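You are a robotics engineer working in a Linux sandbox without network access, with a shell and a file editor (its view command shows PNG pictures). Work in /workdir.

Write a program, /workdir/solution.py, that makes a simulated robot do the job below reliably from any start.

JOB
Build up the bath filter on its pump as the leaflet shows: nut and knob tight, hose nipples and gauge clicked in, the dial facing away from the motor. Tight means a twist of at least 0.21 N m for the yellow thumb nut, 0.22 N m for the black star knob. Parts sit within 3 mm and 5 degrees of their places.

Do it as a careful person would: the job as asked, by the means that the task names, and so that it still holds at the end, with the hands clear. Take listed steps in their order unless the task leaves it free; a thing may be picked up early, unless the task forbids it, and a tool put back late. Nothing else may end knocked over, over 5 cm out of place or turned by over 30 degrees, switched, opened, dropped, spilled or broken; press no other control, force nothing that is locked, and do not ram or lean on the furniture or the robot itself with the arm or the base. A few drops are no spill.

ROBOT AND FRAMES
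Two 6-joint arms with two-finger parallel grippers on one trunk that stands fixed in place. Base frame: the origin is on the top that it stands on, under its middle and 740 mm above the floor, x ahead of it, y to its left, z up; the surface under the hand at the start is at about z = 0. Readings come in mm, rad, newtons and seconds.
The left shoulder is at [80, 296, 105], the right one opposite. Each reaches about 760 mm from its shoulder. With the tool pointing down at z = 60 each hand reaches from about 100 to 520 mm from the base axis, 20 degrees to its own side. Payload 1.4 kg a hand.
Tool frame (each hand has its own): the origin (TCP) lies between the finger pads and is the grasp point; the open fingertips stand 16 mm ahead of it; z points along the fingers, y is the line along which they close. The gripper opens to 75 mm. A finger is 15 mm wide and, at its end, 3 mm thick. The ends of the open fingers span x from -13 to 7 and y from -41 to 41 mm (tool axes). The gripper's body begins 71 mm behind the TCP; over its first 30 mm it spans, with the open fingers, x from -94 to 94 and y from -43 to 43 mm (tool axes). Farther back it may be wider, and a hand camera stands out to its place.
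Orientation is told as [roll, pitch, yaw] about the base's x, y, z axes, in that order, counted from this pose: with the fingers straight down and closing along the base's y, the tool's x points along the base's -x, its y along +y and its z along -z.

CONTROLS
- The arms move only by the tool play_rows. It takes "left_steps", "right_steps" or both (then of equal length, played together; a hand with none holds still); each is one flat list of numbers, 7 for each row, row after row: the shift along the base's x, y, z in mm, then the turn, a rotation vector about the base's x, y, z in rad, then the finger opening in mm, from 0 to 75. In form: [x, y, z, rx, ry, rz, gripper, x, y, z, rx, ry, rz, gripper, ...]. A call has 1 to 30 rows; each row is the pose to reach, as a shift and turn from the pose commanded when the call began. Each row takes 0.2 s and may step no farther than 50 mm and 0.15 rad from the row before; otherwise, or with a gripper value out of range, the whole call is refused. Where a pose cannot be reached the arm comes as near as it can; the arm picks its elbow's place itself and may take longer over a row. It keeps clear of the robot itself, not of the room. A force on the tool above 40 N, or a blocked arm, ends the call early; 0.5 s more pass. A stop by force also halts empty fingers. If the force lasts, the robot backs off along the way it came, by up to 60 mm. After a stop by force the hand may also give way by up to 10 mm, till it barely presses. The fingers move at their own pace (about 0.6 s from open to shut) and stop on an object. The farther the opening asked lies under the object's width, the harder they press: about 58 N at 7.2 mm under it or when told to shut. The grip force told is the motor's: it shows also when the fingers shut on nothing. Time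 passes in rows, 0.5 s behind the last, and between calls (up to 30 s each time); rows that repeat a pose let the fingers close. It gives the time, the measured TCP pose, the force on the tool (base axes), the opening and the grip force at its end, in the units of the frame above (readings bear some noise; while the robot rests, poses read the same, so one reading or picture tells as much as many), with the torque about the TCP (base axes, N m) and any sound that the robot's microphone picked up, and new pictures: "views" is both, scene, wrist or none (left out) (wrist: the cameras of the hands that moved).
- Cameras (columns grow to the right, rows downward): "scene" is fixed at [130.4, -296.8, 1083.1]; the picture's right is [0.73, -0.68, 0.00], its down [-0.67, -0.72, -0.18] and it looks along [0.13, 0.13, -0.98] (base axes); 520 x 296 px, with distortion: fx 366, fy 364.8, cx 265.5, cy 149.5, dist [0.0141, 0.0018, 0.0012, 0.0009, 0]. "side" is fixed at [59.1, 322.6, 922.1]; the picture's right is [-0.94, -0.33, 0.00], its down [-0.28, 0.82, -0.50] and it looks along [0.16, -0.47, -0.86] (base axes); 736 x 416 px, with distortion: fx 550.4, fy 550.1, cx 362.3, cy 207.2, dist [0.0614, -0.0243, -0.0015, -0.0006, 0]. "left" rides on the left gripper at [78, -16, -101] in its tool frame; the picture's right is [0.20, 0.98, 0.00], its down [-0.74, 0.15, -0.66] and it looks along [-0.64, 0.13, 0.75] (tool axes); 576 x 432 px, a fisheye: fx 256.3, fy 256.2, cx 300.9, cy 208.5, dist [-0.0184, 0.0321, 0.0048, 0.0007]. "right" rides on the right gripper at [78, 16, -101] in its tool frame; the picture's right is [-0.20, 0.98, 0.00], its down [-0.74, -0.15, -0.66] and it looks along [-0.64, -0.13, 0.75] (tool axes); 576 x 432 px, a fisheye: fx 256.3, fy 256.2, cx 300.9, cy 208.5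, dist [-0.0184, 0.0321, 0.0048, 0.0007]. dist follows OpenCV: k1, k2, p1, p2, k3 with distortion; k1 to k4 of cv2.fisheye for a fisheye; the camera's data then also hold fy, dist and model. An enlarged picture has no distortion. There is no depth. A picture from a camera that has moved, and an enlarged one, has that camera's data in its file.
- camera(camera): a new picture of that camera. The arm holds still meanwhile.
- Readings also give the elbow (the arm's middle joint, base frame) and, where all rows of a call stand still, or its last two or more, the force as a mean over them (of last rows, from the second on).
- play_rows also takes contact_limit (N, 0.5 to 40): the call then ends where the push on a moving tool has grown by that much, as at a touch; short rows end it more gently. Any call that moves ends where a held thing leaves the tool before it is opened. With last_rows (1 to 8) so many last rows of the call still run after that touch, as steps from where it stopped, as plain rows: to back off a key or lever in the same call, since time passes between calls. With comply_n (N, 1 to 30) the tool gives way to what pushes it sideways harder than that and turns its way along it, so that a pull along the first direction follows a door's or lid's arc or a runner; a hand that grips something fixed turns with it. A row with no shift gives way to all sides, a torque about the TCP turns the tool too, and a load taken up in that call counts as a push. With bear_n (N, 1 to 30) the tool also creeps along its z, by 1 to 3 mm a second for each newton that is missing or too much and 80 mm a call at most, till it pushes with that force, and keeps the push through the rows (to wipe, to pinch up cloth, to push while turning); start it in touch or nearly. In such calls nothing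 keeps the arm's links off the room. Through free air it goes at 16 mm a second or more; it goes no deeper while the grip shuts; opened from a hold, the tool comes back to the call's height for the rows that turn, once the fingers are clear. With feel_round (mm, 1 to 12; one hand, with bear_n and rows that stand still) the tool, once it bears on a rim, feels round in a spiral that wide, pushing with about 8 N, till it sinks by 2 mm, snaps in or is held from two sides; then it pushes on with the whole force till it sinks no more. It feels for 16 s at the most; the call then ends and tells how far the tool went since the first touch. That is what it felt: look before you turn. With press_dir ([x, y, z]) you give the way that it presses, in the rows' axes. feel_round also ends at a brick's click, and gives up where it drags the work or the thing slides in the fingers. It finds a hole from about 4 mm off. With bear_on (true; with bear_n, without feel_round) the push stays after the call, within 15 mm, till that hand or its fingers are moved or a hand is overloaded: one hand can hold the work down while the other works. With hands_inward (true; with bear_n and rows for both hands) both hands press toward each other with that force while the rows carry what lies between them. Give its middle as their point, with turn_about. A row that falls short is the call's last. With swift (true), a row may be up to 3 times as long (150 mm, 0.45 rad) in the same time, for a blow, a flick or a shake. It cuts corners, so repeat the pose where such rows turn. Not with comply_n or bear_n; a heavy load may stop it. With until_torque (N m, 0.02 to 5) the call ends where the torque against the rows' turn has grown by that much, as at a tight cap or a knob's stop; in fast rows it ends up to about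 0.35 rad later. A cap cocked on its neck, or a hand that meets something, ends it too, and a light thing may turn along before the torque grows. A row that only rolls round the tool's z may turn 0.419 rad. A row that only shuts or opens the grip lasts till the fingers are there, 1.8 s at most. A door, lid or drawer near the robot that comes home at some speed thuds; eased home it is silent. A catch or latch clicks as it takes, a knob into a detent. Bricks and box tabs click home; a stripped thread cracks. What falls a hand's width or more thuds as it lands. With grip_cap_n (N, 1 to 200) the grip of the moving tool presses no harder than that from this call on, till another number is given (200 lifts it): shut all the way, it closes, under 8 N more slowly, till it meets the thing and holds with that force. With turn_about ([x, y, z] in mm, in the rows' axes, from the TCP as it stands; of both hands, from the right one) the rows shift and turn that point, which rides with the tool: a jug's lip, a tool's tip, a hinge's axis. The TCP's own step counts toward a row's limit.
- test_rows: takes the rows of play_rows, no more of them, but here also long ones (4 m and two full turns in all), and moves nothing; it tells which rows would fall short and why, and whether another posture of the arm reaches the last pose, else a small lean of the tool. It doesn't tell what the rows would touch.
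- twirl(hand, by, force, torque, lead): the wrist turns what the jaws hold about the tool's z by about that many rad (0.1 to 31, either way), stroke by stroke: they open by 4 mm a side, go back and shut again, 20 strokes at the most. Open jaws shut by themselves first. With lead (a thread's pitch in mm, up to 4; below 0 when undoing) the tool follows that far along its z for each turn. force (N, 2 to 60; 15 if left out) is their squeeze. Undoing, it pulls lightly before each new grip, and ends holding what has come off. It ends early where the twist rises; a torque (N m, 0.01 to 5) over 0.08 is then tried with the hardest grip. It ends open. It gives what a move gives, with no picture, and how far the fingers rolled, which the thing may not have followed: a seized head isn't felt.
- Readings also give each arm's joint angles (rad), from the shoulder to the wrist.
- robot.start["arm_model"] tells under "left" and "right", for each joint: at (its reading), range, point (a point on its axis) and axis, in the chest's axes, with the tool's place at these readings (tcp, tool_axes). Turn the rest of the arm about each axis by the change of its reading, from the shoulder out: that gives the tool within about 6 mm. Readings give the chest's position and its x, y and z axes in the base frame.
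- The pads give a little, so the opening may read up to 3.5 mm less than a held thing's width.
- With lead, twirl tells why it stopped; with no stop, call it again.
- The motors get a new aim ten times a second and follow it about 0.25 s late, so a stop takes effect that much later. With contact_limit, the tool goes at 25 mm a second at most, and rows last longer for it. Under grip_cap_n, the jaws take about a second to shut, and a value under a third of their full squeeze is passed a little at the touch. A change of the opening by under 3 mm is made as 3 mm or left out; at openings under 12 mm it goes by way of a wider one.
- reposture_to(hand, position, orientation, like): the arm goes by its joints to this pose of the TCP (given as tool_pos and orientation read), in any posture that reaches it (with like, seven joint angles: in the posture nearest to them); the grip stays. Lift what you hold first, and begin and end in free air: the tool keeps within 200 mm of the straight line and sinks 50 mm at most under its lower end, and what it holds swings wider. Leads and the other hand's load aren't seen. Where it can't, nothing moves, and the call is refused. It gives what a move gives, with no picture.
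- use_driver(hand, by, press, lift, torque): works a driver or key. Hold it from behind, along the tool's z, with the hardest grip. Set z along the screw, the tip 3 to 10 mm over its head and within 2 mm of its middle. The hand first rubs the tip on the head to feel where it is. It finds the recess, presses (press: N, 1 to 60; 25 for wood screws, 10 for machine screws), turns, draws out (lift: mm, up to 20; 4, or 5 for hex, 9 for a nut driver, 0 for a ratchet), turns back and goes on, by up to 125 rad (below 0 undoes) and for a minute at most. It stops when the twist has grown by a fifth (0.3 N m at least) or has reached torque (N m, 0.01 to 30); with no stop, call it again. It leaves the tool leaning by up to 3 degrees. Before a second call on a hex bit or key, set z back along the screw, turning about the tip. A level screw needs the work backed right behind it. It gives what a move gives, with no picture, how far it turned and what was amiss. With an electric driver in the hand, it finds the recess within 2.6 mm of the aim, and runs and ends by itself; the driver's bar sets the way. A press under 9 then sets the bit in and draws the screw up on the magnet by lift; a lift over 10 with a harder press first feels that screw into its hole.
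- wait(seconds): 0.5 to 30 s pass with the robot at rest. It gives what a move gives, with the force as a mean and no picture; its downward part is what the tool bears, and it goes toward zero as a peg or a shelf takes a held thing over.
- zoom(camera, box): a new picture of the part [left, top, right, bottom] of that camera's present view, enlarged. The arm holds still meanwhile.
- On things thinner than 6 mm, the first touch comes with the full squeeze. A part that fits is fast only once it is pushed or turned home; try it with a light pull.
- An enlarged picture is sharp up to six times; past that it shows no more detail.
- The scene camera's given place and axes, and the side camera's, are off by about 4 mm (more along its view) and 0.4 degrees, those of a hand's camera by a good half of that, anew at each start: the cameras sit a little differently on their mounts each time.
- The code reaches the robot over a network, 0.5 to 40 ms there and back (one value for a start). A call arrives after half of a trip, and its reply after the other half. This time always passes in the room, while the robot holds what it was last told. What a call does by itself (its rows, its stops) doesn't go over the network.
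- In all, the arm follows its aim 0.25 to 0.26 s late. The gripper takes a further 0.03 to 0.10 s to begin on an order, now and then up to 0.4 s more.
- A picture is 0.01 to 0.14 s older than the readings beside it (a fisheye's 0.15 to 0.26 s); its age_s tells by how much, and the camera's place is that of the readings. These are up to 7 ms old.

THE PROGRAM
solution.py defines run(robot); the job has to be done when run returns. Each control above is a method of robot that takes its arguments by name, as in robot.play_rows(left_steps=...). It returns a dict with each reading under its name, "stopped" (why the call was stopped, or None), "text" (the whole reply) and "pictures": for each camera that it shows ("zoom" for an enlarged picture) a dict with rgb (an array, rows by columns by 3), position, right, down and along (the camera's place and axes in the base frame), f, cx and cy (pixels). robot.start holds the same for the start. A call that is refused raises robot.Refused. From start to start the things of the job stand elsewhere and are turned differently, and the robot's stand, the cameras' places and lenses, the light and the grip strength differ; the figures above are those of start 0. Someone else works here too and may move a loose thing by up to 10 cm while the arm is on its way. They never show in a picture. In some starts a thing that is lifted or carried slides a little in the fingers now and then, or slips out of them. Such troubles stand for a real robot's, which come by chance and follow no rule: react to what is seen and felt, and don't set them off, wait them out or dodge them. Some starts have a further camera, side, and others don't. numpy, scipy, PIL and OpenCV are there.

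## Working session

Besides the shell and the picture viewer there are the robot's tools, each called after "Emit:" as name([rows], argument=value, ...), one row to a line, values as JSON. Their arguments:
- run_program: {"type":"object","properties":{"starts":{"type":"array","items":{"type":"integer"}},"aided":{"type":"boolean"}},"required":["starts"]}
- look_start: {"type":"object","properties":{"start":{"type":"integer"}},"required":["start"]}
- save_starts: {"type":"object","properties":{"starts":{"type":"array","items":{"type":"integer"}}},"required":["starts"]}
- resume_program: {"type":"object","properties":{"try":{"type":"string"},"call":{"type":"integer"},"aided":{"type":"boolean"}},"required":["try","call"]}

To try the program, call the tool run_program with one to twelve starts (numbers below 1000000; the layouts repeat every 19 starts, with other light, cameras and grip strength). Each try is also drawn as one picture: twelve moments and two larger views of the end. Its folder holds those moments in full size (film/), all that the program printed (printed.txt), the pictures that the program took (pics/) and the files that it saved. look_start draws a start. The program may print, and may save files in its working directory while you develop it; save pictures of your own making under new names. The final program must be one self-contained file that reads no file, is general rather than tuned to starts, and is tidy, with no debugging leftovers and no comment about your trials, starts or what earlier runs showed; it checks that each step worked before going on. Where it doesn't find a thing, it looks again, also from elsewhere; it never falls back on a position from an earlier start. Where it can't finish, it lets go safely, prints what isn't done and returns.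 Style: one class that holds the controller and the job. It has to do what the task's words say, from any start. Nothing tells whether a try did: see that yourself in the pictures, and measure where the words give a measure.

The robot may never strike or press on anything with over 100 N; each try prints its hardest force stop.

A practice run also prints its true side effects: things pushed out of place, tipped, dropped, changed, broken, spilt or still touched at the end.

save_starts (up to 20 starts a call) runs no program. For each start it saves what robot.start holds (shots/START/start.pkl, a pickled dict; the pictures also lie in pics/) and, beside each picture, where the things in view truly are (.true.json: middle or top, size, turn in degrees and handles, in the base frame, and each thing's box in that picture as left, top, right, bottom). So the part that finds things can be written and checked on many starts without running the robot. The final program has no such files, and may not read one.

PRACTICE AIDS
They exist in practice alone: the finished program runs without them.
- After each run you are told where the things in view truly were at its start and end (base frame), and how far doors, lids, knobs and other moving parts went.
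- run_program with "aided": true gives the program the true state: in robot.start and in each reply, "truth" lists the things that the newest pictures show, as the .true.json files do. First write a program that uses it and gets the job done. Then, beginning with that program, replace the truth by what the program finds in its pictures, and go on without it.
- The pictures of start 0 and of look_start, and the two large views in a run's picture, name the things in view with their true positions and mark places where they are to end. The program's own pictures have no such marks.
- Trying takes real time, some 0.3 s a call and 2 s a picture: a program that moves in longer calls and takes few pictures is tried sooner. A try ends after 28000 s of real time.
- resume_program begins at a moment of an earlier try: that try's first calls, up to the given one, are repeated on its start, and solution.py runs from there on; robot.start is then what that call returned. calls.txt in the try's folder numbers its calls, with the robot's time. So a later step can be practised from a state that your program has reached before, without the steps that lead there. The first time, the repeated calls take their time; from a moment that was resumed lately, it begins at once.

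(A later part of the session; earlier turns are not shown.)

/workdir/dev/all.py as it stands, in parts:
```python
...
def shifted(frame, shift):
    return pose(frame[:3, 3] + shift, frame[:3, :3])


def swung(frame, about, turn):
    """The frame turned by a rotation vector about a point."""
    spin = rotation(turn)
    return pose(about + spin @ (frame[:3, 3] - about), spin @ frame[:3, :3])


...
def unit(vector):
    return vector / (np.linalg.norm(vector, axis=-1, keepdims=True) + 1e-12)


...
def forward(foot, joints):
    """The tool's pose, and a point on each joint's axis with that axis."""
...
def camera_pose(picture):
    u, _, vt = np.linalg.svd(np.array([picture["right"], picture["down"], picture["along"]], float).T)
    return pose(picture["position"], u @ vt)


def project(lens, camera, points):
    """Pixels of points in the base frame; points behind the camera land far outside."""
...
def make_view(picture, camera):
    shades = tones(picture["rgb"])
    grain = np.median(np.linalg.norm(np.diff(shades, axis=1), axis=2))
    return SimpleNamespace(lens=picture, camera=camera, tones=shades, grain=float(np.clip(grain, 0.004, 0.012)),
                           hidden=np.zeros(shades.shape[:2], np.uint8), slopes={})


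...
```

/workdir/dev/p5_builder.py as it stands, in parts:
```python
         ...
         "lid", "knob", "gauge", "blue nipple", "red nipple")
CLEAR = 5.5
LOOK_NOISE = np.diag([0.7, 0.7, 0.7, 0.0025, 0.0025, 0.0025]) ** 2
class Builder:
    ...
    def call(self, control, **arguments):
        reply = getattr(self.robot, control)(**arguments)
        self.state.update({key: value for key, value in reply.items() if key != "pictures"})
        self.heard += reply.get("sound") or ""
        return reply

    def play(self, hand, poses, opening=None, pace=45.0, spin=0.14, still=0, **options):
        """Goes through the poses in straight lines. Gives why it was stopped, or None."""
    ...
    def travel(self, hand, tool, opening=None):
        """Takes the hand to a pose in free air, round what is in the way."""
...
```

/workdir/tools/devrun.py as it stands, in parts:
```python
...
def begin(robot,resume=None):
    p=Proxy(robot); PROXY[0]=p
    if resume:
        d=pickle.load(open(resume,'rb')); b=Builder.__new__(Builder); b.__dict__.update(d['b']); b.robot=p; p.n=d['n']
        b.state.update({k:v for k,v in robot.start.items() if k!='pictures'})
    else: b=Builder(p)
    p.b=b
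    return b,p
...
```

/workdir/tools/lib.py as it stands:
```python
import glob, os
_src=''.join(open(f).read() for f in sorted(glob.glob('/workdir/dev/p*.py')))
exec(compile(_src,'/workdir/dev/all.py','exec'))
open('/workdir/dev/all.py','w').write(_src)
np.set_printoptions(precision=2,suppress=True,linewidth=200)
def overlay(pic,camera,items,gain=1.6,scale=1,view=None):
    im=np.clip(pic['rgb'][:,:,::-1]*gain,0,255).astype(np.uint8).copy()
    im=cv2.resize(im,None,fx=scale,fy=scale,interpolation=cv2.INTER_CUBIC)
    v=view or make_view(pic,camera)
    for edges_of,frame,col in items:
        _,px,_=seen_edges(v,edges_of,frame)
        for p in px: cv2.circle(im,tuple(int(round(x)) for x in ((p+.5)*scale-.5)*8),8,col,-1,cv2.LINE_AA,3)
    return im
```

```bash
cd /workdir; cat > dev/p7_survey.py <<'E'

    # Surveying the bench

    def rest(self, hand, swing=0.0):
        """The tool's pose with the arm folded over its foot, swung away from the other arm."""
        return forward(self.foot[hand], np.r_[swing * np.sign(self.foot[hand][1]), RESTING])[0]

    def rise(self, hand):
        """Takes the hand up and back from where it starts, before anything is known of the bench."""
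        tool = self.tool(hand)
        out = unit((tool[:3, 3] - self.foot[hand]) * (1, 1, 0))
        self.play(hand, [swung(shifted(tool, 70 * UP - 25 * out), tool[:3, 3] + 70 * UP, 0.3 * np.cross(out, UP))])
        self.travel(hand, self.rest(hand))

    def overview(self):
        """Enlarged pictures from the fixed camera that together show the bench within the arms' reach."""
        lens = self.lens["scene"]
        size = np.array(lens["size"], float)
        spots = np.array([(x, y, 0) for x in range(-180, 830, 40) for y in range(-1000, 1001, 40)], float)
        spots = spots[np.min([np.linalg.norm(spots - foot, axis=1) for foot in self.foot.values()], 0) < 730]
        pixels = project(lens, camera_pose(lens), spots)
        low, high = np.clip(pixels.min(0), 0, size), np.clip(pixels.max(0), 0, size)
        tile = size * min(1.25 * lens["f"] / lens["position"][2], 0.5)
        counts = np.ceil((high - low) / (0.93 * tile)).astype(int)
        views = []
        for left in np.linspace(low[0], high[0] - tile[0], counts[0]):
            for top in np.linspace(low[1], high[1] - tile[1], counts[1]):
                box = np.clip([(left, top), (left, top) + tile], 0, size)
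                if ((pixels > box[0]) & (pixels < box[1])).all(1).any():
                    picture = self.call("zoom", camera="scene", box=box.ravel().tolist())["pictures"]["zoom"]
                    views.append(make_view(picture, camera_pose(picture)))
        return views
E
sed -i 's/^CLEAR = 5.5/CLEAR = 5.5\nRESTING = (-0.9, 2.1, 1.2, 0.0, 0.0)/' dev/p5_builder.py
cat > solution.py <<'E'
import sys; sys.path.insert(0,'/workdir/tools')
from devrun import *
def run(robot):
    b,p=begin(robot); out=[]
    for h in HANDS: b.rise(h)
    for sw in (0,1.3):
        if sw:
            for h in HANDS: b.travel(h,b.rest(h,sw))
        pics=b.call('camera',camera='scene')['pictures']; truth=p.truth
        V=b.overview()
        out.append(dict(swing=sw,scene=pics['scene'],tiles=[v.lens for v in V],state=dict(b.state),truth=truth))
        print(len(V))
    pickle.dump(out,open('survey.pkl','wb'))
E
```

```text
(no output)
```

Emit:
run_program(starts=[0,1,2], aided=true)

```text
start 0: the program ran to its end; ended at 16 s after 26 calls; force stops 0; side effects: none; picture: runs/018_start0/film.png
truly, at the start (base frame, mm): blue filter grid middle [235.0, 155.0, 4.0], turned -136.0 degrees; white filter disc middle [275.0, 73.0, 4.0], turned 167.0 degrees; blue filter grid middle [213.0, -229.0, 4.0], turned -59.0 degrees; black carbon disc middle [104.0, -37.0, 4.0], turned -87.0 degrees; blue filter grid middle [120.0, -129.0, 4.0], turned 117.0 degrees; steel press plate middle [119.0, 62.0, 4.0], turned 55.0 degrees; clear filter sleeve middle [332.0, -204.0, 40.0], turned 79.0 degrees; grey filter lid middle [698.0, -182.0, 7.0], turned -46.0 degrees; yellow thumb nut middle [362.0, -64.0, 7.0], turned -63.0 degrees; black star knob middle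 [421.0, -169.0, 15.0], turned 26.0 degrees; red hose nipple middle [460.0, -231.0, 9.0], turned 123.0 degrees; blue hose nipple middle [378.0, -275.0, 9.0], turned -44.0 degrees; pressure gauge middle [402.0, -340.0, 10.0], turned 56.0 degrees; fittings holder middle [518.0, -337.0, 12.0], turned -45.0 degrees; filter leaflet middle [526.0, 59.0, 133.0], turned -49.0 degrees; green lens middle [665.0, -414.0, 23.0], turned -45.0 degrees
truly, at the end (base frame, mm): blue filter grid middle [235.0, 155.0, 4.0], turned -136.0 degrees; white filter disc middle [275.0, 73.0, 4.0], turned 167.0 degrees; blue filter grid middle [213.0, -229.0, 4.0], turned -59.0 degrees; black carbon disc middle [104.0, -37.0, 4.0], turned -87.0 degrees; blue filter grid middle [120.0, -129.0, 4.0], turned 117.0 degrees; steel press plate middle [119.0, 62.0, 4.0], turned 55.0 degrees; clear filter sleeve middle [332.0, -204.0, 40.0], turned 79.0 degrees; grey filter lid middle [698.0, -182.0, 7.0], turned -46.0 degrees; yellow thumb nut middle [362.0, -64.0, 7.0], turned -63.0 degrees; black star knob middle [421.0, -169.0, 15.0], turned 26.0 degrees; red hose nipple middle [460.0, -231.0, 9.0], turned 123.0 degrees; blue hose nipple middle [378.0, -275.0, 9.0], turned -44.0 degrees; pressure gauge middle [402.0, -340.0, 10.0], turned 56.0 degrees
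9
9

start 1: the program ran to its end; ended at 16 s after 26 calls; force stops 0; side effects: none; picture: runs/018_start1/film.png
truly, at the start (base frame, mm): blue filter grid middle [439.0, 563.0, 4.0], turned -37.0 degrees; white filter disc middle [332.0, 427.0, 4.0], turned -105.0 degrees; blue filter grid middle [241.0, 237.0, 4.0], turned 12.0 degrees; black carbon disc middle [240.0, 331.0, 4.0], turned 163.0 degrees; blue filter grid middle [402.0, 294.0, 4.0], turned -72.0 degrees; steel press plate middle [242.0, 138.0, 4.0], turned -64.0 degrees; clear filter sleeve middle [440.0, 60.0, 40.0], turned 108.0 degrees; grey filter lid middle [489.0, -78.0, 7.0], turned -159.0 degrees; yellow thumb nut middle [399.0, -28.0, 7.0], turned -34.0 degrees; black star knob middle [109.0, 91.0, 15.0], turned 21.0 degrees; red hose nipple middle [238.0, 39.0, 9.0], turned -161.0 degrees; blue hose nipple middle [318.0, 25.0, 9.0], turned -140.0 degrees; pressure gauge middle [168.0, -201.0, 10.0], turned -9.0 degrees; green lens middle [378.0, -363.0, 23.0], turned -90.0 degrees; fittings holder middle [328.0, -205.0, 12.0], turned -90.0 degrees; lens board middle [333.0, -405.0, 11.0], turned -90.0 degrees
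truly, at the end (base frame, mm): blue filter grid middle [439.0, 563.0, 4.0], turned -37.0 degrees; white filter disc middle [332.0, 427.0, 4.0], turned -105.0 degrees; blue filter grid middle [241.0, 237.0, 4.0], turned 12.0 degrees; black carbon disc middle [240.0, 331.0, 4.0], turned 163.0 degrees; blue filter grid middle [402.0, 294.0, 4.0], turned -72.0 degrees; steel press plate middle [242.0, 138.0, 4.0], turned -64.0 degrees; clear filter sleeve middle [440.0, 60.0, 40.0], turned 108.0 degrees; grey filter lid middle [489.0, -78.0, 7.0], turned -159.0 degrees; yellow thumb nut middle [399.0, -28.0, 7.0], turned -34.0 degrees; black star knob middle [109.0, 91.0, 15.0], turned 21.0 degrees; red hose nipple middle [238.0, 39.0, 9.0], turned -161.0 degrees; blue hose nipple middle [318.0, 25.0, 9.0], turned -140.0 degrees; pressure gauge middle [168.0, -201.0, 10.0], turned -9.0 degrees; spectacle frame middle [297.0, -405.0, 24.0], turned -90.0 degrees; lens board middle [333.0, -405.0, 11.0], turned -90.0 degrees; green lens middle [378.0, -447.0, 23.0], turned -90.0 degrees
9
9

start 2: the program crashed; ended at 16 s after 19 calls; force stops 3, the hardest at 59 N; side effects: none; picture: runs/018_start2/film.png
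truly, at the start (base frame, mm): blue filter grid middle [193.0, -185.0, 4.0], turned -25.0 degrees; white filter disc middle [371.0, 39.0, 4.0], turned 89.0 degrees; blue filter grid middle [152.0, -108.0, 4.0], turned -161.0 degrees; black carbon disc middle [386.0, -72.0, 4.0], turned 5.0 degrees; blue filter grid middle [169.0, 67.0, 4.0], turned -136.0 degrees; steel press plate middle [314.0, 108.0, 4.0], turned 85.0 degrees; clear filter sleeve middle [326.0, -392.0, 40.0], turned 167.0 degrees; grey filter lid middle [91.0, -437.0, 7.0], turned -90.0 degrees; yellow thumb nut middle [149.0, -327.0, 7.0], turned 84.0 degrees; black star knob middle [193.0, -410.0, 15.0], turned 29.0 degrees; red hose nipple middle [49.0, -515.0, 9.0], turned -162.0 degrees; blue hose nipple middle [467.0, -500.0, 9.0], turned 34.0 degrees; pressure gauge middle [240.0, -628.0, 10.0], turned -176.0 degrees; filter leaflet middle [582.0, -180.0, 133.0], turned -89.0 degrees; fittings holder middle [278.0, -555.0, 12.0], turned -90.0 degrees; green lens middle [328.0, -713.0, 23.0], turned -90.0 degrees
truly, at the end (base frame, mm): blue filter grid middle [193.0, -185.0, 4.0], turned -25.0 degrees; white filter disc middle [371.0, 39.0, 4.0], turned 89.0 degrees; blue filter grid middle [152.0, -108.0, 4.0], turned -161.0 degrees; black carbon disc middle [386.0, -72.0, 4.0], turned 5.0 degrees; blue filter grid middle [169.0, 67.0, 4.0], turned -136.0 degrees; steel press plate middle [314.0, 108.0, 4.0], turned 85.0 degrees; clear filter sleeve middle [326.0, -392.0, 40.0], turned 167.0 degrees; grey filter lid middle [91.0, -437.0, 7.0], turned -90.0 degrees; yellow thumb nut middle [149.0, -327.0, 7.0], turned 84.0 degrees; black star knob middle [193.0, -410.0, 15.0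], turned 29.0 degrees; red hose nipple middle [49.0, -515.0, 9.0], turned -162.0 degrees; blue hose nipple middle [467.0, -500.0, 9.0], turned 34.0 degrees; pressure gauge middle [240.0, -628.0, 10.0], turned -176.0 degrees; fittings holder middle [278.0, -555.0, 12.0], turned -90.0 degrees; filter leaflet middle [582.0, -180.0, 133.0], turned -89.0 degrees
11
   [17] STOP stopped in row 10 (left hand): the force on the tool passed its limit at 46 N (the readings are from after the stop); the commanded pose is now the measured one
   [18] STOP stopped in row 6 (left hand): the force on the tool passed its limit at 55 N (the readings are from after the stop); the commanded pose is now the measured one
   [19] STOP stopped in row 13 (left hand): the force on the tool passed its limit at 59 N (the readings are from after the stop); the commanded pose is now the measured one
Traceback (most recent call last):
  File "solution.py", line 8, in run
    for h in HANDS: b.travel(h,b.rest(h,sw))
                    ~~~~~~~~^^^^^^^^^^^^^^^^
  File "/workdir/dev/all.py", line 827, in travel
    raise Unfinished(f"the {hand} arm is held up: {stopped}")
lib.Unfinished: the left arm is held up: stopped in row 13 (left hand): the force on the tool passed its limit at 59 N (the readings are from after the stop); the commanded pose is now the measured one
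```

```bash
ls /workdir/runs | tail -4
```

```text
017_start12
018_start0
018_start1
018_start2
```

View /workdir/runs/018_start2/film.png

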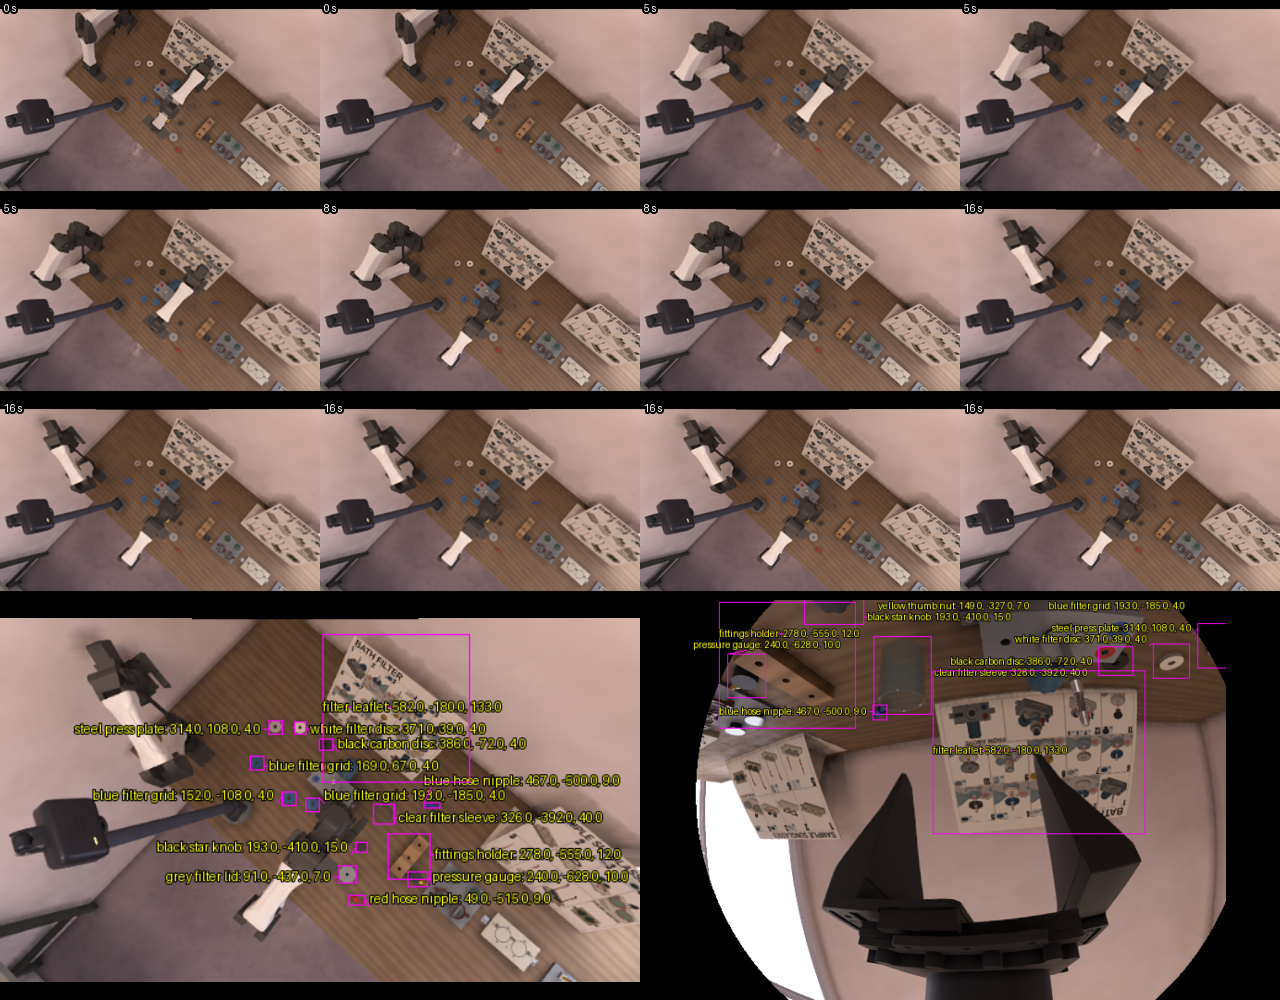

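```bash
cd /workdir; tail -5 runs/018_start2/calls.txt | cut -c1-300; ls -la --time-style=full-iso runs/018_start*/printed.txt runs/018_start*/calls.txt; ls runs/018_start2 runs/018_start2/film
```

```text
15 8.4 s zoom
16 8.4 s zoom
17 11.0 s play_rows
18 12.7 s play_rows
19 15.7 s play_rows
-rw-r--r-- 1 agent agent  401 1970-01-01 00:00:00.000000000 +0000 runs/018_start0/calls.txt
-rw-r--r-- 1 agent agent    4 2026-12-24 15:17:45.998912392 +0000 runs/018_start0/printed.txt
-rw-r--r-- 1 agent agent  401 1970-01-01 00:00:00.000000000 +0000 runs/018_start1/calls.txt
-rw-r--r-- 1 agent agent    4 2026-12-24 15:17:45.338912392 +0000 runs/018_start1/printed.txt
-rw-r--r-- 1 agent agent  297 1970-01-01 00:00:00.000000000 +0000 runs/018_start2/calls.txt
-rw-r--r-- 1 agent agent 1217 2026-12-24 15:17:39.938912392 +0000 runs/018_start2/printed.txt
runs/018_start2:
calls.txt
film
film.png
pics
printed.txt
solution.py

runs/018_start2/film:
00_0s.png
01_0s.png
02_5s.png
03_5s.png
04_5s.png
05_8s.png
06_8s.png
07_16s.png
08_16s.png
09_16s.png
10_16s.png
11_16s.png
```

```bash
cd /workdir
cat > solution.py <<'E'
import sys; sys.path.insert(0,'/workdir/tools')
from devrun import *
def run(robot):
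    b,p=begin(robot); out=[]
    for sw in (None,0):
        if sw==0:
            for h in HANDS: b.rise(h)
        wr={h:b.call('camera',camera=h)['pictures'][h] for h in HANDS} if sw==0 else None
        pics=b.call('camera',camera='scene')['pictures']; truth=p.truth
        V=b.overview()
        out.append(dict(swing=sw,scene=pics['scene'],tiles=[v.lens for v in V],state=dict(b.state),truth=truth,wrist=wr))
    pickle.dump(out,open('survey.pkl','wb'))
E
```

```text
(no output)
```

Emit:
run_program(starts=[2,3,4,5,6,7,8,9,10,11,12,13], aided=true)

```text
start 2: the program ran to its end; ended at 9 s after 30 calls; force stops 0; side effects: none; picture: runs/019_start2/film.png
truly, at the start (base frame, mm): blue filter grid middle [193.0, -185.0, 4.0], turned -25.0 degrees; white filter disc middle [371.0, 39.0, 4.0], turned 89.0 degrees; blue filter grid middle [152.0, -108.0, 4.0], turned -161.0 degrees; black carbon disc middle [386.0, -72.0, 4.0], turned 5.0 degrees; blue filter grid middle [169.0, 67.0, 4.0], turned -136.0 degrees; steel press plate middle [314.0, 108.0, 4.0], turned 85.0 degrees; clear filter sleeve middle [326.0, -392.0, 40.0], turned 167.0 degrees; grey filter lid middle [91.0, -437.0, 7.0], turned -90.0 degrees; yellow thumb nut middle [149.0, -327.0, 7.0], turned 84.0 degrees; black star knob middle [193.0, -410.0, 15.0], turned 29.0 degrees; red hose nipple middle [49.0, -515.0, 9.0], turned -162.0 degrees; blue hose nipple middle [467.0, -500.0, 9.0], turned 34.0 degrees; pressure gauge middle [240.0, -628.0, 10.0], turned -176.0 degrees; filter leaflet middle [582.0, -180.0, 133.0], turned -89.0 degrees; fittings holder middle [278.0, -555.0, 12.0], turned -90.0 degrees; green lens middle [328.0, -713.0, 23.0], turned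 -90.0 degrees
truly, at the end (base frame, mm): blue filter grid middle [193.0, -185.0, 4.0], turned -25.0 degrees; white filter disc middle [371.0, 39.0, 4.0], turned 89.0 degrees; blue filter grid middle [152.0, -108.0, 4.0], turned -161.0 degrees; black carbon disc middle [386.0, -72.0, 4.0], turned 5.0 degrees; blue filter grid middle [169.0, 67.0, 4.0], turned -136.0 degrees; steel press plate middle [314.0, 108.0, 4.0], turned 85.0 degrees; clear filter sleeve middle [326.0, -392.0, 40.0], turned 167.0 degrees; grey filter lid middle [91.0, -437.0, 7.0], turned -90.0 degrees; yellow thumb nut middle [149.0, -327.0, 7.0], turned 84.0 degrees; black star knob middle [193.0, -410.0, 15.0], turned 29.0 degrees; red hose nipple middle [49.0, -515.0, 9.0], turned -162.0 degrees; blue hose nipple middle [467.0, -500.0, 9.0], turned 34.0 degrees; pressure gauge middle [240.0, -628.0, 10.0], turned -176.0 degrees; fittings holder middle [278.0, -555.0, 12.0], turned -90.0 degrees; filter leaflet middle [582.0, -180.0, 133.0], turned -89.0 degrees

start 3: the program ran to its end; ended at 9 s after 26 calls; force stops 0; side effects: none; picture: runs/019_start3/film.png
truly, at the start (base frame, mm): blue filter grid middle [149.0, 512.0, 4.0], turned 116.0 degrees; white filter disc middle [219.0, 598.0, 4.0], turned -10.0 degrees; blue filter grid middle [309.0, 415.0, 4.0], turned -38.0 degrees; black carbon disc middle [211.0, 304.0, 4.0], turned 105.0 degrees; blue filter grid middle [396.0, 356.0, 4.0], turned -14.0 degrees; steel press plate middle [125.0, 418.0, 4.0], turned -35.0 degrees; clear filter sleeve middle [209.0, 189.0, 40.0], turned 115.0 degrees; grey filter lid middle [373.0, 3.0, 7.0], turned 121.0 degrees; yellow thumb nut middle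 [366.0, 268.0, 7.0], turned -26.0 degrees; black star knob middle [246.0, 38.0, 15.0], turned -92.0 degrees; red hose nipple middle [364.0, 133.0, 9.0], turned -48.0 degrees; blue hose nipple middle [186.0, 58.0, 9.0], turned 135.0 degrees; pressure gauge middle [91.0, 135.0, 10.0], turned -93.0 degrees; green lens middle [328.0, -313.0, 23.0], turned -90.0 degrees; green lens middle [328.0, -397.0, 23.0], turned -90.0 degrees; filter leaflet middle [559.0, 220.0, 133.0], turned -91.0 degrees
truly, at the end (base frame, mm): blue filter grid middle [149.0, 512.0, 4.0], turned 116.0 degrees; white filter disc middle [219.0, 598.0, 4.0], turned -10.0 degrees; blue filter grid middle [309.0, 415.0, 4.0], turned -38.0 degrees; black carbon disc middle [211.0, 304.0, 4.0], turned 105.0 degrees; blue filter grid middle [396.0, 356.0, 4.0], turned -14.0 degrees; steel press plate middle [125.0, 418.0, 4.0], turned -35.0 degrees; clear filter sleeve middle [209.0, 189.0, 40.0], turned 115.0 degrees; grey filter lid middle [373.0, 3.0, 7.0], turned 121.0 degrees; yellow thumb nut middle [366.0, 268.0, 7.0], turned -26.0 degrees; black star knob middle [246.0, 38.0, 15.0], turned -92.0 degrees; red hose nipple middle [364.0, 133.0, 9.0], turned -48.0 degrees; blue hose nipple middle [186.0, 58.0, 9.0], turned 135.0 degrees; pressure gauge middle [91.0, 135.0, 10.0], turned -93.0 degrees; spectacle frame middle [247.0, -355.0, 24.0], turned -90.0 degrees; green lens middle [328.0, -313.0, 23.0], turned -90.0 degrees; lens board middle [283.0, -355.0, 11.0], turned -90.0 degrees

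start 4: the program ran to its end; ended at 10 s after 30 calls; force stops 0; side effects: none; picture: runs/019_start4/film.png
truly, at the start (base frame, mm): blue filter grid middle [67.0, 73.0, 4.0], turned 169.0 degrees; white filter disc middle [184.0, -60.0, 4.0], turned -63.0 degrees; blue filter grid middle [127.0, 152.0, 4.0], turned -123.0 degrees; black carbon disc middle [189.0, 68.0, 4.0], turned 135.0 degrees; blue filter grid middle [303.0, -122.0, 4.0], turned 48.0 degrees; steel press plate middle [377.0, 69.0, 4.0], turned -2.0 degrees; clear filter sleeve middle [309.0, -303.0, 40.0], turned -148.0 degrees; grey filter lid middle [155.0, -194.0, 7.0], turned -67.0 degrees; yellow thumb nut middle [289.0, -414.0, 7.0], turned -117.0 degrees; black star knob middle [88.0, -90.0, 15.0], turned -36.0 degrees; red hose nipple middle [0.0, -504.0, 9.0], turned 178.0 degrees; blue hose nipple middle [173.0, -288.0, 9.0], turned 174.0 degrees; pressure gauge middle [354.0, -548.0, 10.0], turned 0.0 degrees; filter leaflet middle [515.0, -256.0, 133.0], turned -91.0 degrees; fittings holder middle [228.0, -555.0, 12.0], turned -90.0 degrees; green lens middle [278.0, -713.0, 23.0], turned -90.0 degrees
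truly, at the end (base frame, mm): blue filter grid middle [67.0, 73.0, 4.0], turned 169.0 degrees; white filter disc middle [184.0, -60.0, 4.0], turned -63.0 degrees; blue filter grid middle [127.0, 152.0, 4.0], turned -123.0 degrees; black carbon disc middle [189.0, 68.0, 4.0], turned 135.0 degrees; blue filter grid middle [303.0, -122.0, 4.0], turned 48.0 degrees; steel press plate middle [377.0, 69.0, 4.0], turned -2.0 degrees; clear filter sleeve middle [309.0, -303.0, 40.0], turned -148.0 degrees; grey filter lid middle [155.0, -194.0, 7.0], turned -67.0 degrees; yellow thumb nut middle [289.0, -414.0, 7.0], turned -117.0 degrees; black star knob middle [88.0, -90.0, 15.0], turned -36.0 degrees; red hose nipple middle [0.0, -504.0, 9.0], turned 178.0 degrees; blue hose nipple middle [173.0, -288.0, 9.0], turned 174.0 degrees; pressure gauge middle [354.0, -548.0, 10.0], turned 0.0 degrees; fittings holder middle [228.0, -555.0, 12.0], turned -90.0 degrees; filter leaflet middle [515.0, -256.0, 133.0], turned -91.0 degrees

start 5: the program ran to its end; ended at 10 s after 32 calls; force stops 0; side effects: none; picture: runs/019_start5/film.png
truly, at the start (base frame, mm): blue filter grid middle [140.0, 56.0, 4.0], turned -30.0 degrees; white filter disc middle [125.0, 184.0, 4.0], turned -10.0 degrees; blue filter grid middle [185.0, -99.0, 4.0], turned -16.0 degrees; black carbon disc middle [252.0, 101.0, 4.0], turned 58.0 degrees; blue filter grid middle [402.0, -77.0, 4.0], turned -94.0 degrees; steel press plate middle [296.0, 16.0, 4.0], turned 82.0 degrees; clear filter sleeve middle [305.0, -444.0, 40.0], turned 61.0 degrees; grey filter lid middle [192.0, -312.0, 7.0], turned 21.0 degrees; yellow thumb nut middle [386.0, -326.0, 7.0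], turned 26.0 degrees; black star knob middle [174.0, -204.0, 15.0], turned -95.0 degrees; red hose nipple middle [117.0, -406.0, 9.0], turned 156.0 degrees; blue hose nipple middle [257.0, -380.0, 9.0], turned -116.0 degrees; pressure gauge middle [106.0, -537.0, 10.0], turned 122.0 degrees; filter leaflet middle [570.0, -192.0, 133.0], turned -87.0 degrees; fittings holder middle [278.0, -555.0, 12.0], turned -90.0 degrees; green lens middle [328.0, -713.0, 23.0], turned -90.0 degrees
truly, at the end (base frame, mm): blue filter grid middle [140.0, 56.0, 4.0], turned -30.0 degrees; white filter disc middle [125.0, 184.0, 4.0], turned -10.0 degrees; blue filter grid middle [185.0, -99.0, 4.0], turned -16.0 degrees; black carbon disc middle [252.0, 101.0, 4.0], turned 58.0 degrees; blue filter grid middle [402.0, -77.0, 4.0], turned -94.0 degrees; steel press plate middle [296.0, 16.0, 4.0], turned 82.0 degrees; clear filter sleeve middle [305.0, -444.0, 40.0], turned 61.0 degrees; grey filter lid middle [192.0, -312.0, 7.0], turned 21.0 degrees; yellow thumb nut middle [386.0, -326.0, 7.0], turned 26.0 degrees; black star knob middle [174.0, -204.0, 15.0], turned -95.0 degrees; red hose nipple middle [117.0, -406.0, 9.0], turned 156.0 degrees; blue hose nipple middle [257.0, -380.0, 9.0], turned -116.0 degrees; pressure gauge middle [106.0, -537.0, 10.0], turned 122.0 degrees; fittings holder middle [278.0, -555.0, 12.0], turned -90.0 degrees; filter leaflet middle [570.0, -192.0, 133.0], turned -87.0 degrees

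start 6: the program ran to its end; ended at 9 s after 24 calls; force stops 0; side effects: none; picture: runs/019_start6/film.png
truly, at the start (base frame, mm): blue filter grid middle [373.0, 142.0, 4.0], turned -111.0 degrees; white filter disc middle [205.0, 157.0, 4.0], turned 179.0 degrees; blue filter grid middle [290.0, 88.0, 4.0], turned 126.0 degrees; black carbon disc middle [331.0, -44.0, 4.0], turned -154.0 degrees; blue filter grid middle [252.0, -175.0, 4.0], turned -42.0 degrees; steel press plate middle [171.0, 19.0, 4.0], turned 152.0 degrees; clear filter sleeve middle [440.0, -103.0, 40.0], turned -147.0 degrees; grey filter lid middle [163.0, -344.0, 7.0], turned 162.0 degrees; yellow thumb nut middle [474.0, -266.0, 7.0], turned 169.0 degrees; black star knob middle [312.0, -369.0, 15.0], turned -77.0 degrees; red hose nipple middle [362.0, -412.0, 9.0], turned -161.0 degrees; blue hose nipple middle [206.0, -246.0, 9.0], turned -9.0 degrees; pressure gauge middle [233.0, -617.0, 10.0], turned 83.0 degrees; filter leaflet middle [630.0, -227.0, 133.0], turned -91.0 degrees; fittings holder middle [328.0, -555.0, 12.0], turned -90.0 degrees; green lens middle [378.0, -713.0, 23.0], turned -90.0 degrees
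truly, at the end (base frame, mm): blue filter grid middle [373.0, 142.0, 4.0], turned -111.0 degrees; white filter disc middle [205.0, 157.0, 4.0], turned 179.0 degrees; blue filter grid middle [290.0, 88.0, 4.0], turned 126.0 degrees; black carbon disc middle [331.0, -44.0, 4.0], turned -154.0 degrees; blue filter grid middle [252.0, -175.0, 4.0], turned -42.0 degrees; steel press plate middle [171.0, 19.0, 4.0], turned 152.0 degrees; clear filter sleeve middle [440.0, -103.0, 40.0], turned -147.0 degrees; grey filter lid middle [163.0, -344.0, 7.0], turned 162.0 degrees; yellow thumb nut middle [474.0, -266.0, 7.0], turned 169.0 degrees; black star knob middle [312.0, -369.0, 15.0], turned -77.0 degrees; red hose nipple middle [362.0, -412.0, 9.0], turned -161.0 degrees; blue hose nipple middle [206.0, -246.0, 9.0], turned -9.0 degrees; pressure gauge middle [233.0, -617.0, 10.0], turned 83.0 degrees; fittings holder middle [328.0, -555.0, 12.0], turned -90.0 degrees; filter leaflet middle [630.0, -227.0, 133.0], turned -91.0 degrees

start 7: the program ran to its end; ended at 8 s after 20 calls; force stops 0; side effects: none; picture: runs/019_start7/film.png
truly, at the start (base frame, mm): blue filter grid middle [207.0, -108.0, 4.0], turned -51.0 degrees; white filter disc middle [-101.0, 144.0, 4.0], turned -6.0 degrees; blue filter grid middle [261.0, 143.0, 4.0], turned 122.0 degrees; black carbon disc middle [133.0, 138.0, 4.0], turned -75.0 degrees; blue filter grid middle [117.0, -78.0, 4.0], turned 72.0 degrees; steel press plate middle [27.0, 105.0, 4.0], turned -58.0 degrees; clear filter sleeve middle [383.0, -50.0, 40.0], turned -133.0 degrees; grey filter lid middle [626.0, -117.0, 7.0], turned 152.0 degrees; yellow thumb nut middle [223.0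, -30.0, 7.0], turned 99.0 degrees; black star knob middle [395.0, 127.0, 15.0], turned 12.0 degrees; red hose nipple middle [474.0, 151.0, 9.0], turned 46.0 degrees; blue hose nipple middle [558.0, 117.0, 9.0], turned -145.0 degrees; pressure gauge middle [768.0, 232.0, 10.0], turned -152.0 degrees; filter leaflet middle [423.0, 340.0, 133.0], turned -4.0 degrees; fittings holder middle [705.0, 28.0, 12.0], turned 0.0 degrees
truly, at the end (base frame, mm): blue filter grid middle [207.0, -108.0, 4.0], turned -51.0 degrees; white filter disc middle [-101.0, 144.0, 4.0], turned -6.0 degrees; blue filter grid middle [261.0, 143.0, 4.0], turned 122.0 degrees; black carbon disc middle [133.0, 138.0, 4.0], turned -75.0 degrees; blue filter grid middle [117.0, -78.0, 4.0], turned 72.0 degrees; steel press plate middle [27.0, 105.0, 4.0], turned -58.0 degrees; clear filter sleeve middle [383.0, -50.0, 40.0], turned -133.0 degrees; grey filter lid middle [626.0, -117.0, 7.0], turned 152.0 degrees; yellow thumb nut middle [223.0, -30.0, 7.0], turned 99.0 degrees; black star knob middle [395.0, 127.0, 15.0], turned 12.0 degrees; red hose nipple middle [474.0, 151.0, 9.0], turned 46.0 degrees; blue hose nipple middle [558.0, 117.0, 9.0], turned -145.0 degrees; pressure gauge middle [768.0, 232.0, 10.0], turned -152.0 degrees; filter leaflet middle [423.0, 340.0, 133.0], turned -4.0 degrees

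start 8: the program ran to its end; ended at 9 s after 32 calls; force stops 0; side effects: none; picture: runs/019_start8/film.png
truly, at the start (base frame, mm): blue filter grid middle [177.0, 359.0, 4.0], turned 140.0 degrees; white filter disc middle [283.0, 537.0, 4.0], turned 78.0 degrees; blue filter grid middle [229.0, 280.0, 4.0], turned -8.0 degrees; black carbon disc middle [250.0, 80.0, 4.0], turned -111.0 degrees; blue filter grid middle [301.0, 440.0, 4.0], turned -125.0 degrees; steel press plate middle [299.0, 354.0, 4.0], turned -37.0 degrees; clear filter sleeve middle [407.0, 67.0, 40.0], turned -98.0 degrees; grey filter lid middle [318.0, -85.0, 7.0], turned -68.0 degrees; yellow thumb nut middle [245.0, 170.0, 7.0], turned 65.0 degrees; black star knob middle [147.0, -89.0, 15.0], turned -14.0 degrees; red hose nipple middle [401.0, -275.0, 9.0], turned 63.0 degrees; blue hose nipple middle [169.0, 20.0, 9.0], turned -109.0 degrees; pressure gauge middle [211.0, -271.0, 10.0], turned 79.0 degrees; green lens middle [378.0, -363.0, 23.0], turned -90.0 degrees; fittings holder middle [328.0, -205.0, 12.0], turned -90.0 degrees; lens board middle [333.0, -405.0, 11.0], turned -90.0 degrees
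truly, at the end (base frame, mm): blue filter grid middle [177.0, 359.0, 4.0], turned 140.0 degrees; white filter disc middle [283.0, 537.0, 4.0], turned 78.0 degrees; blue filter grid middle [229.0, 280.0, 4.0], turned -8.0 degrees; black carbon disc middle [250.0, 80.0, 4.0], turned -111.0 degrees; blue filter grid middle [301.0, 440.0, 4.0], turned -125.0 degrees; steel press plate middle [299.0, 354.0, 4.0], turned -37.0 degrees; clear filter sleeve middle [407.0, 67.0, 40.0], turned -98.0 degrees; grey filter lid middle [318.0, -85.0, 7.0], turned -68.0 degrees; yellow thumb nut middle [245.0, 170.0, 7.0], turned 65.0 degrees; black star knob middle [147.0, -89.0, 15.0], turned -14.0 degrees; red hose nipple middle [401.0, -275.0, 9.0], turned 63.0 degrees; blue hose nipple middle [169.0, 20.0, 9.0], turned -109.0 degrees; pressure gauge middle [211.0, -271.0, 10.0], turned 79.0 degrees; spectacle frame middle [297.0, -405.0, 24.0], turned -90.0 degrees; fittings holder middle [328.0, -205.0, 12.0], turned -90.0 degrees; green lens middle [378.0, -363.0, 23.0], turned -90.0 degrees

start 9: the program ran to its end; ended at 10 s after 33 calls; force stops 0; side effects: none; picture: runs/019_start9/film.png
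truly, at the start (base frame, mm): blue filter grid middle [172.0, 104.0, 4.0], turned 178.0 degrees; white filter disc middle [229.0, -40.0, 4.0], turned 97.0 degrees; blue filter grid middle [258.0, -157.0, 4.0], turned -98.0 degrees; black carbon disc middle [284.0, 58.0, 4.0], turned 176.0 degrees; blue filter grid middle [491.0, 45.0, 4.0], turned 35.0 degrees; steel press plate middle [156.0, -148.0, 4.0], turned 0.0 degrees; clear filter sleeve middle [416.0, -282.0, 40.0], turned 85.0 degrees; grey filter lid middle [282.0, -363.0, 7.0], turned -85.0 degrees; yellow thumb nut middle [476.0, -148.0, 7.0], turned -67.0 degrees; black star knob middle [198.0, -356.0, 15.0], turned 110.0 degrees; red hose nipple middle [370.0, -427.0, 9.0], turned 87.0 degrees; blue hose nipple middle [86.0, -536.0, 9.0], turned -180.0 degrees; pressure gauge middle [235.0, -482.0, 10.0], turned -94.0 degrees; filter leaflet middle [616.0, -252.0, 133.0], turned -91.0 degrees; fittings holder middle [328.0, -555.0, 12.0], turned -90.0 degrees; green lens middle [378.0, -713.0, 23.0], turned -90.0 degrees
truly, at the end (base frame, mm): blue filter grid middle [172.0, 104.0, 4.0], turned 178.0 degrees; white filter disc middle [229.0, -40.0, 4.0], turned 97.0 degrees; blue filter grid middle [258.0, -157.0, 4.0], turned -98.0 degrees; black carbon disc middle [284.0, 58.0, 4.0], turned 176.0 degrees; blue filter grid middle [491.0, 45.0, 4.0], turned 35.0 degrees; steel press plate middle [156.0, -148.0, 4.0], turned 0.0 degrees; clear filter sleeve middle [416.0, -282.0, 40.0], turned 85.0 degrees; grey filter lid middle [282.0, -363.0, 7.0], turned -85.0 degrees; yellow thumb nut middle [476.0, -148.0, 7.0], turned -67.0 degrees; black star knob middle [198.0, -356.0, 15.0],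 turned 110.0 degrees; red hose nipple middle [370.0, -427.0, 9.0], turned 87.0 degrees; blue hose nipple middle [86.0, -536.0, 9.0], turned -180.0 degrees; pressure gauge middle [235.0, -482.0, 10.0], turned -94.0 degrees; fittings holder middle [328.0, -555.0, 12.0], turned -90.0 degrees; filter leaflet middle [616.0, -252.0, 133.0], turned -91.0 degrees

start 10: the program ran to its end; ended at 9 s after 26 calls; force stops 0; side effects: none; picture: runs/019_start10/film.png
truly, at the start (base frame, mm): blue filter grid middle [149.0, 257.0, 4.0], turned 127.0 degrees; white filter disc middle [158.0, 365.0, 4.0], turned -43.0 degrees; blue filter grid middle [125.0, 145.0, 4.0], turned -77.0 degrees; black carbon disc middle [461.0, 224.0, 4.0], turned 16.0 degrees; blue filter grid middle [406.0, 460.0, 4.0], turned 78.0 degrees; steel press plate middle [425.0, 365.0, 4.0], turned -56.0 degrees; clear filter sleeve middle [445.0, -6.0, 40.0], turned 23.0 degrees; grey filter lid middle [102.0, 53.0, 7.0], turned 96.0 degrees; yellow thumb nut middle [315.0, 307.0, 7.0], turned 99.0 degrees; black star knob middle [173.0, -189.0, 15.0], turned 137.0 degrees; red hose nipple middle [256.0, 59.0, 9.0], turned 49.0 degrees; blue hose nipple middle [275.0, 129.0, 9.0], turned -108.0 degrees; pressure gauge middle [416.0, 95.0, 10.0], turned 105.0 degrees; green lens middle [378.0, -363.0, 23.0], turned -90.0 degrees; fittings holder middle [328.0, -205.0, 12.0], turned -90.0 degrees; lens board middle [333.0, -405.0, 11.0], turned -90.0 degrees
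truly, at the end (base frame, mm): blue filter grid middle [149.0, 257.0, 4.0], turned 127.0 degrees; white filter disc middle [158.0, 365.0, 4.0], turned -43.0 degrees; blue filter grid middle [125.0, 145.0, 4.0], turned -77.0 degrees; black carbon disc middle [461.0, 224.0, 4.0], turned 16.0 degrees; blue filter grid middle [406.0, 460.0, 4.0], turned 78.0 degrees; steel press plate middle [425.0, 365.0, 4.0], turned -56.0 degrees; clear filter sleeve middle [445.0, -6.0, 40.0], turned 23.0 degrees; grey filter lid middle [102.0, 53.0, 7.0], turned 96.0 degrees; yellow thumb nut middle [315.0, 307.0, 7.0], turned 99.0 degrees; black star knob middle [173.0, -189.0, 15.0], turned 137.0 degrees; red hose nipple middle [256.0, 59.0, 9.0], turned 49.0 degrees; blue hose nipple middle [275.0, 129.0, 9.0], turned -108.0 degrees; pressure gauge middle [416.0, 95.0, 10.0], turned 105.0 degrees; spectacle frame middle [297.0, -405.0, 24.0], turned -90.0 degrees; fittings holder middle [328.0, -205.0, 12.0], turned -90.0 degrees; green lens middle [378.0, -363.0, 23.0], turned -90.0 degrees

start 11: the program ran to its end; ended at 10 s after 40 calls; force stops 0; side effects: none; picture: runs/019_start11/film.png
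truly, at the start (base frame, mm): blue filter grid middle [228.0, 17.0, 4.0], turned 136.0 degrees; white filter disc middle [50.0, 98.0, 4.0], turned 112.0 degrees; blue filter grid middle [147.0, -133.0, 4.0], turned -163.0 degrees; black carbon disc middle [361.0, 108.0, 4.0], turned 137.0 degrees; blue filter grid middle [223.0, 107.0, 4.0], turned -160.0 degrees; steel press plate middle [325.0, -11.0, 4.0], turned -67.0 degrees; clear filter sleeve middle [374.0, -386.0, 40.0], turned -19.0 degrees; grey filter lid middle [198.0, -347.0, 7.0], turned 61.0 degrees; yellow thumb nut middle [180.0, -63.0, 7.0], turned 163.0 degrees; black star knob middle [195.0, -429.0, 15.0], turned 127.0 degrees; red hose nipple middle [374.0, -277.0, 9.0], turned -22.0 degrees; blue hose nipple middle [307.0, -451.0, 9.0], turned 168.0 degrees; pressure gauge middle [477.0, -414.0, 10.0], turned -132.0 degrees; filter leaflet middle [545.0, -111.0, 133.0], turned -99.0 degrees; fittings holder middle [278.0, -555.0, 12.0], turned -90.0 degrees; green lens middle [328.0, -713.0, 23.0], turned -90.0 degrees
truly, at the end (base frame, mm): blue filter grid middle [228.0, 17.0, 4.0], turned 136.0 degrees; white filter disc middle [50.0, 98.0, 4.0], turned 112.0 degrees; blue filter grid middle [147.0, -133.0, 4.0], turned -163.0 degrees; black carbon disc middle [361.0, 108.0, 4.0], turned 137.0 degrees; blue filter grid middle [223.0, 107.0, 4.0], turned -160.0 degrees; steel press plate middle [325.0, -11.0, 4.0], turned -67.0 degrees; clear filter sleeve middle [374.0, -386.0, 40.0], turned -19.0 degrees; grey filter lid middle [198.0, -347.0, 7.0], turned 61.0 degrees; yellow thumb nut middle [180.0, -63.0, 7.0], turned 163.0 degrees; black star knob middle [195.0, -429.0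, 15.0], turned 127.0 degrees; red hose nipple middle [374.0, -277.0, 9.0], turned -22.0 degrees; blue hose nipple middle [307.0, -451.0, 9.0], turned 168.0 degrees; pressure gauge middle [477.0, -414.0, 10.0], turned -132.0 degrees; fittings holder middle [278.0, -555.0, 12.0], turned -90.0 degrees; filter leaflet middle [545.0, -111.0, 133.0], turned -99.0 degrees

start 12: the program ran to its end; ended at 9 s after 26 calls; force stops 0; side effects: none; picture: runs/019_start12/film.png
truly, at the start (base frame, mm): blue filter grid middle [317.0, 189.0, 4.0], turned 49.0 degrees; white filter disc middle [234.0, 88.0, 4.0], turned 102.0 degrees; blue filter grid middle [91.0, -128.0, 4.0], turned 2.0 degrees; black carbon disc middle [365.0, 1.0, 4.0], turned 90.0 degrees; blue filter grid middle [193.0, -38.0, 4.0], turned 47.0 degrees; steel press plate middle [189.0, -165.0, 4.0], turned -141.0 degrees; clear filter sleeve middle [422.0, -277.0, 40.0], turned 170.0 degrees; grey filter lid middle [340.0, -349.0, 7.0], turned 2.0 degrees; yellow thumb nut middle [100.0, -484.0, 7.0], turned 107.0 degrees; black star knob middle [162.0, -394.0, 15.0], turned -65.0 degrees; red hose nipple middle [416.0, -401.0, 9.0], turned 67.0 degrees; blue hose nipple middle [214.0, -252.0, 9.0], turned 175.0 degrees; pressure gauge middle [527.0, -516.0, 10.0], turned -72.0 degrees; filter leaflet middle [575.0, -175.0, 133.0], turned -88.0 degrees; fittings holder middle [278.0, -555.0, 12.0], turned -90.0 degrees; green lens middle [328.0, -713.0, 23.0], turned -90.0 degrees
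truly, at the end (base frame, mm): blue filter grid middle [317.0, 189.0, 4.0], turned 49.0 degrees; white filter disc middle [234.0, 88.0, 4.0], turned 102.0 degrees; blue filter grid middle [91.0, -128.0, 4.0], turned 2.0 degrees; black carbon disc middle [365.0, 1.0, 4.0], turned 90.0 degrees; blue filter grid middle [193.0, -38.0, 4.0], turned 47.0 degrees; steel press plate middle [189.0, -165.0, 4.0], turned -141.0 degrees; clear filter sleeve middle [422.0, -277.0, 40.0], turned 170.0 degrees; grey filter lid middle [340.0, -349.0, 7.0], turned 2.0 degrees; yellow thumb nut middle [100.0, -484.0, 7.0], turned 107.0 degrees; black star knob middle [162.0, -394.0, 15.0], turned -65.0 degrees; red hose nipple middle [416.0, -401.0, 9.0], turned 67.0 degrees; blue hose nipple middle [214.0, -252.0, 9.0], turned 175.0 degrees; pressure gauge middle [527.0, -516.0, 10.0], turned -72.0 degrees; fittings holder middle [278.0, -555.0, 12.0], turned -90.0 degrees; filter leaflet middle [575.0, -175.0, 133.0], turned -88.0 degrees

start 13: the program ran to its end; ended at 9 s after 26 calls; force stops 0; side effects: none; picture: runs/019_start13/film.png
truly, at the start (base frame, mm): blue filter grid middle [422.0, 94.0, 4.0], turned -157.0 degrees; white filter disc middle [470.0, 247.0, 4.0], turned -121.0 degrees; blue filter grid middle [305.0, 272.0, 4.0], turned 148.0 degrees; black carbon disc middle [340.0, 608.0, 4.0], turned -4.0 degrees; blue filter grid middle [228.0, 255.0, 4.0], turned 157.0 degrees; steel press plate middle [247.0, 395.0, 4.0], turned 46.0 degrees; clear filter sleeve middle [258.0, 145.0, 40.0], turned 103.0 degrees; grey filter lid middle [423.0, -124.0, 7.0], turned 178.0 degrees; yellow thumb nut middle [148.0, -246.0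, 7.0], turned 17.0 degrees; black star knob middle [186.0, 43.0, 15.0], turned 163.0 degrees; red hose nipple middle [83.0, -92.0, 9.0], turned -144.0 degrees; blue hose nipple middle [293.0, 22.0, 9.0], turned 163.0 degrees; pressure gauge middle [429.0, 33.0, 10.0], turned -80.0 degrees; green lens middle [378.0, -363.0, 23.0], turned -90.0 degrees; fittings holder middle [328.0, -205.0, 12.0], turned -90.0 degrees; lens board middle [333.0, -405.0, 11.0], turned -90.0 degrees
truly, at the end (base frame, mm): blue filter grid middle [422.0, 94.0, 4.0], turned -157.0 degrees; white filter disc middle [470.0, 247.0, 4.0], turned -121.0 degrees; blue filter grid middle [305.0, 272.0, 4.0], turned 148.0 degrees; black carbon disc middle [340.0, 608.0, 4.0], turned -4.0 degrees; blue filter grid middle [228.0, 255.0, 4.0], turned 157.0 degrees; steel press plate middle [247.0, 395.0, 4.0], turned 46.0 degrees; clear filter sleeve middle [258.0, 145.0, 40.0], turned 103.0 degrees; grey filter lid middle [423.0, -124.0, 7.0], turned 178.0 degrees; yellow thumb nut middle [148.0, -246.0, 7.0], turned 17.0 degrees; black star knob middle [186.0, 43.0, 15.0], turned 163.0 degrees; red hose nipple middle [83.0, -92.0, 9.0], turned -144.0 degrees; blue hose nipple middle [293.0, 22.0, 9.0], turned 163.0 degrees; pressure gauge middle [429.0, 33.0, 10.0], turned -80.0 degrees; spectacle frame middle [297.0, -405.0, 24.0], turned -90.0 degrees; fittings holder middle [328.0, -205.0, 12.0], turned -90.0 degrees; green lens middle [378.0, -363.0, 23.0], turned -90.0 degrees
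```

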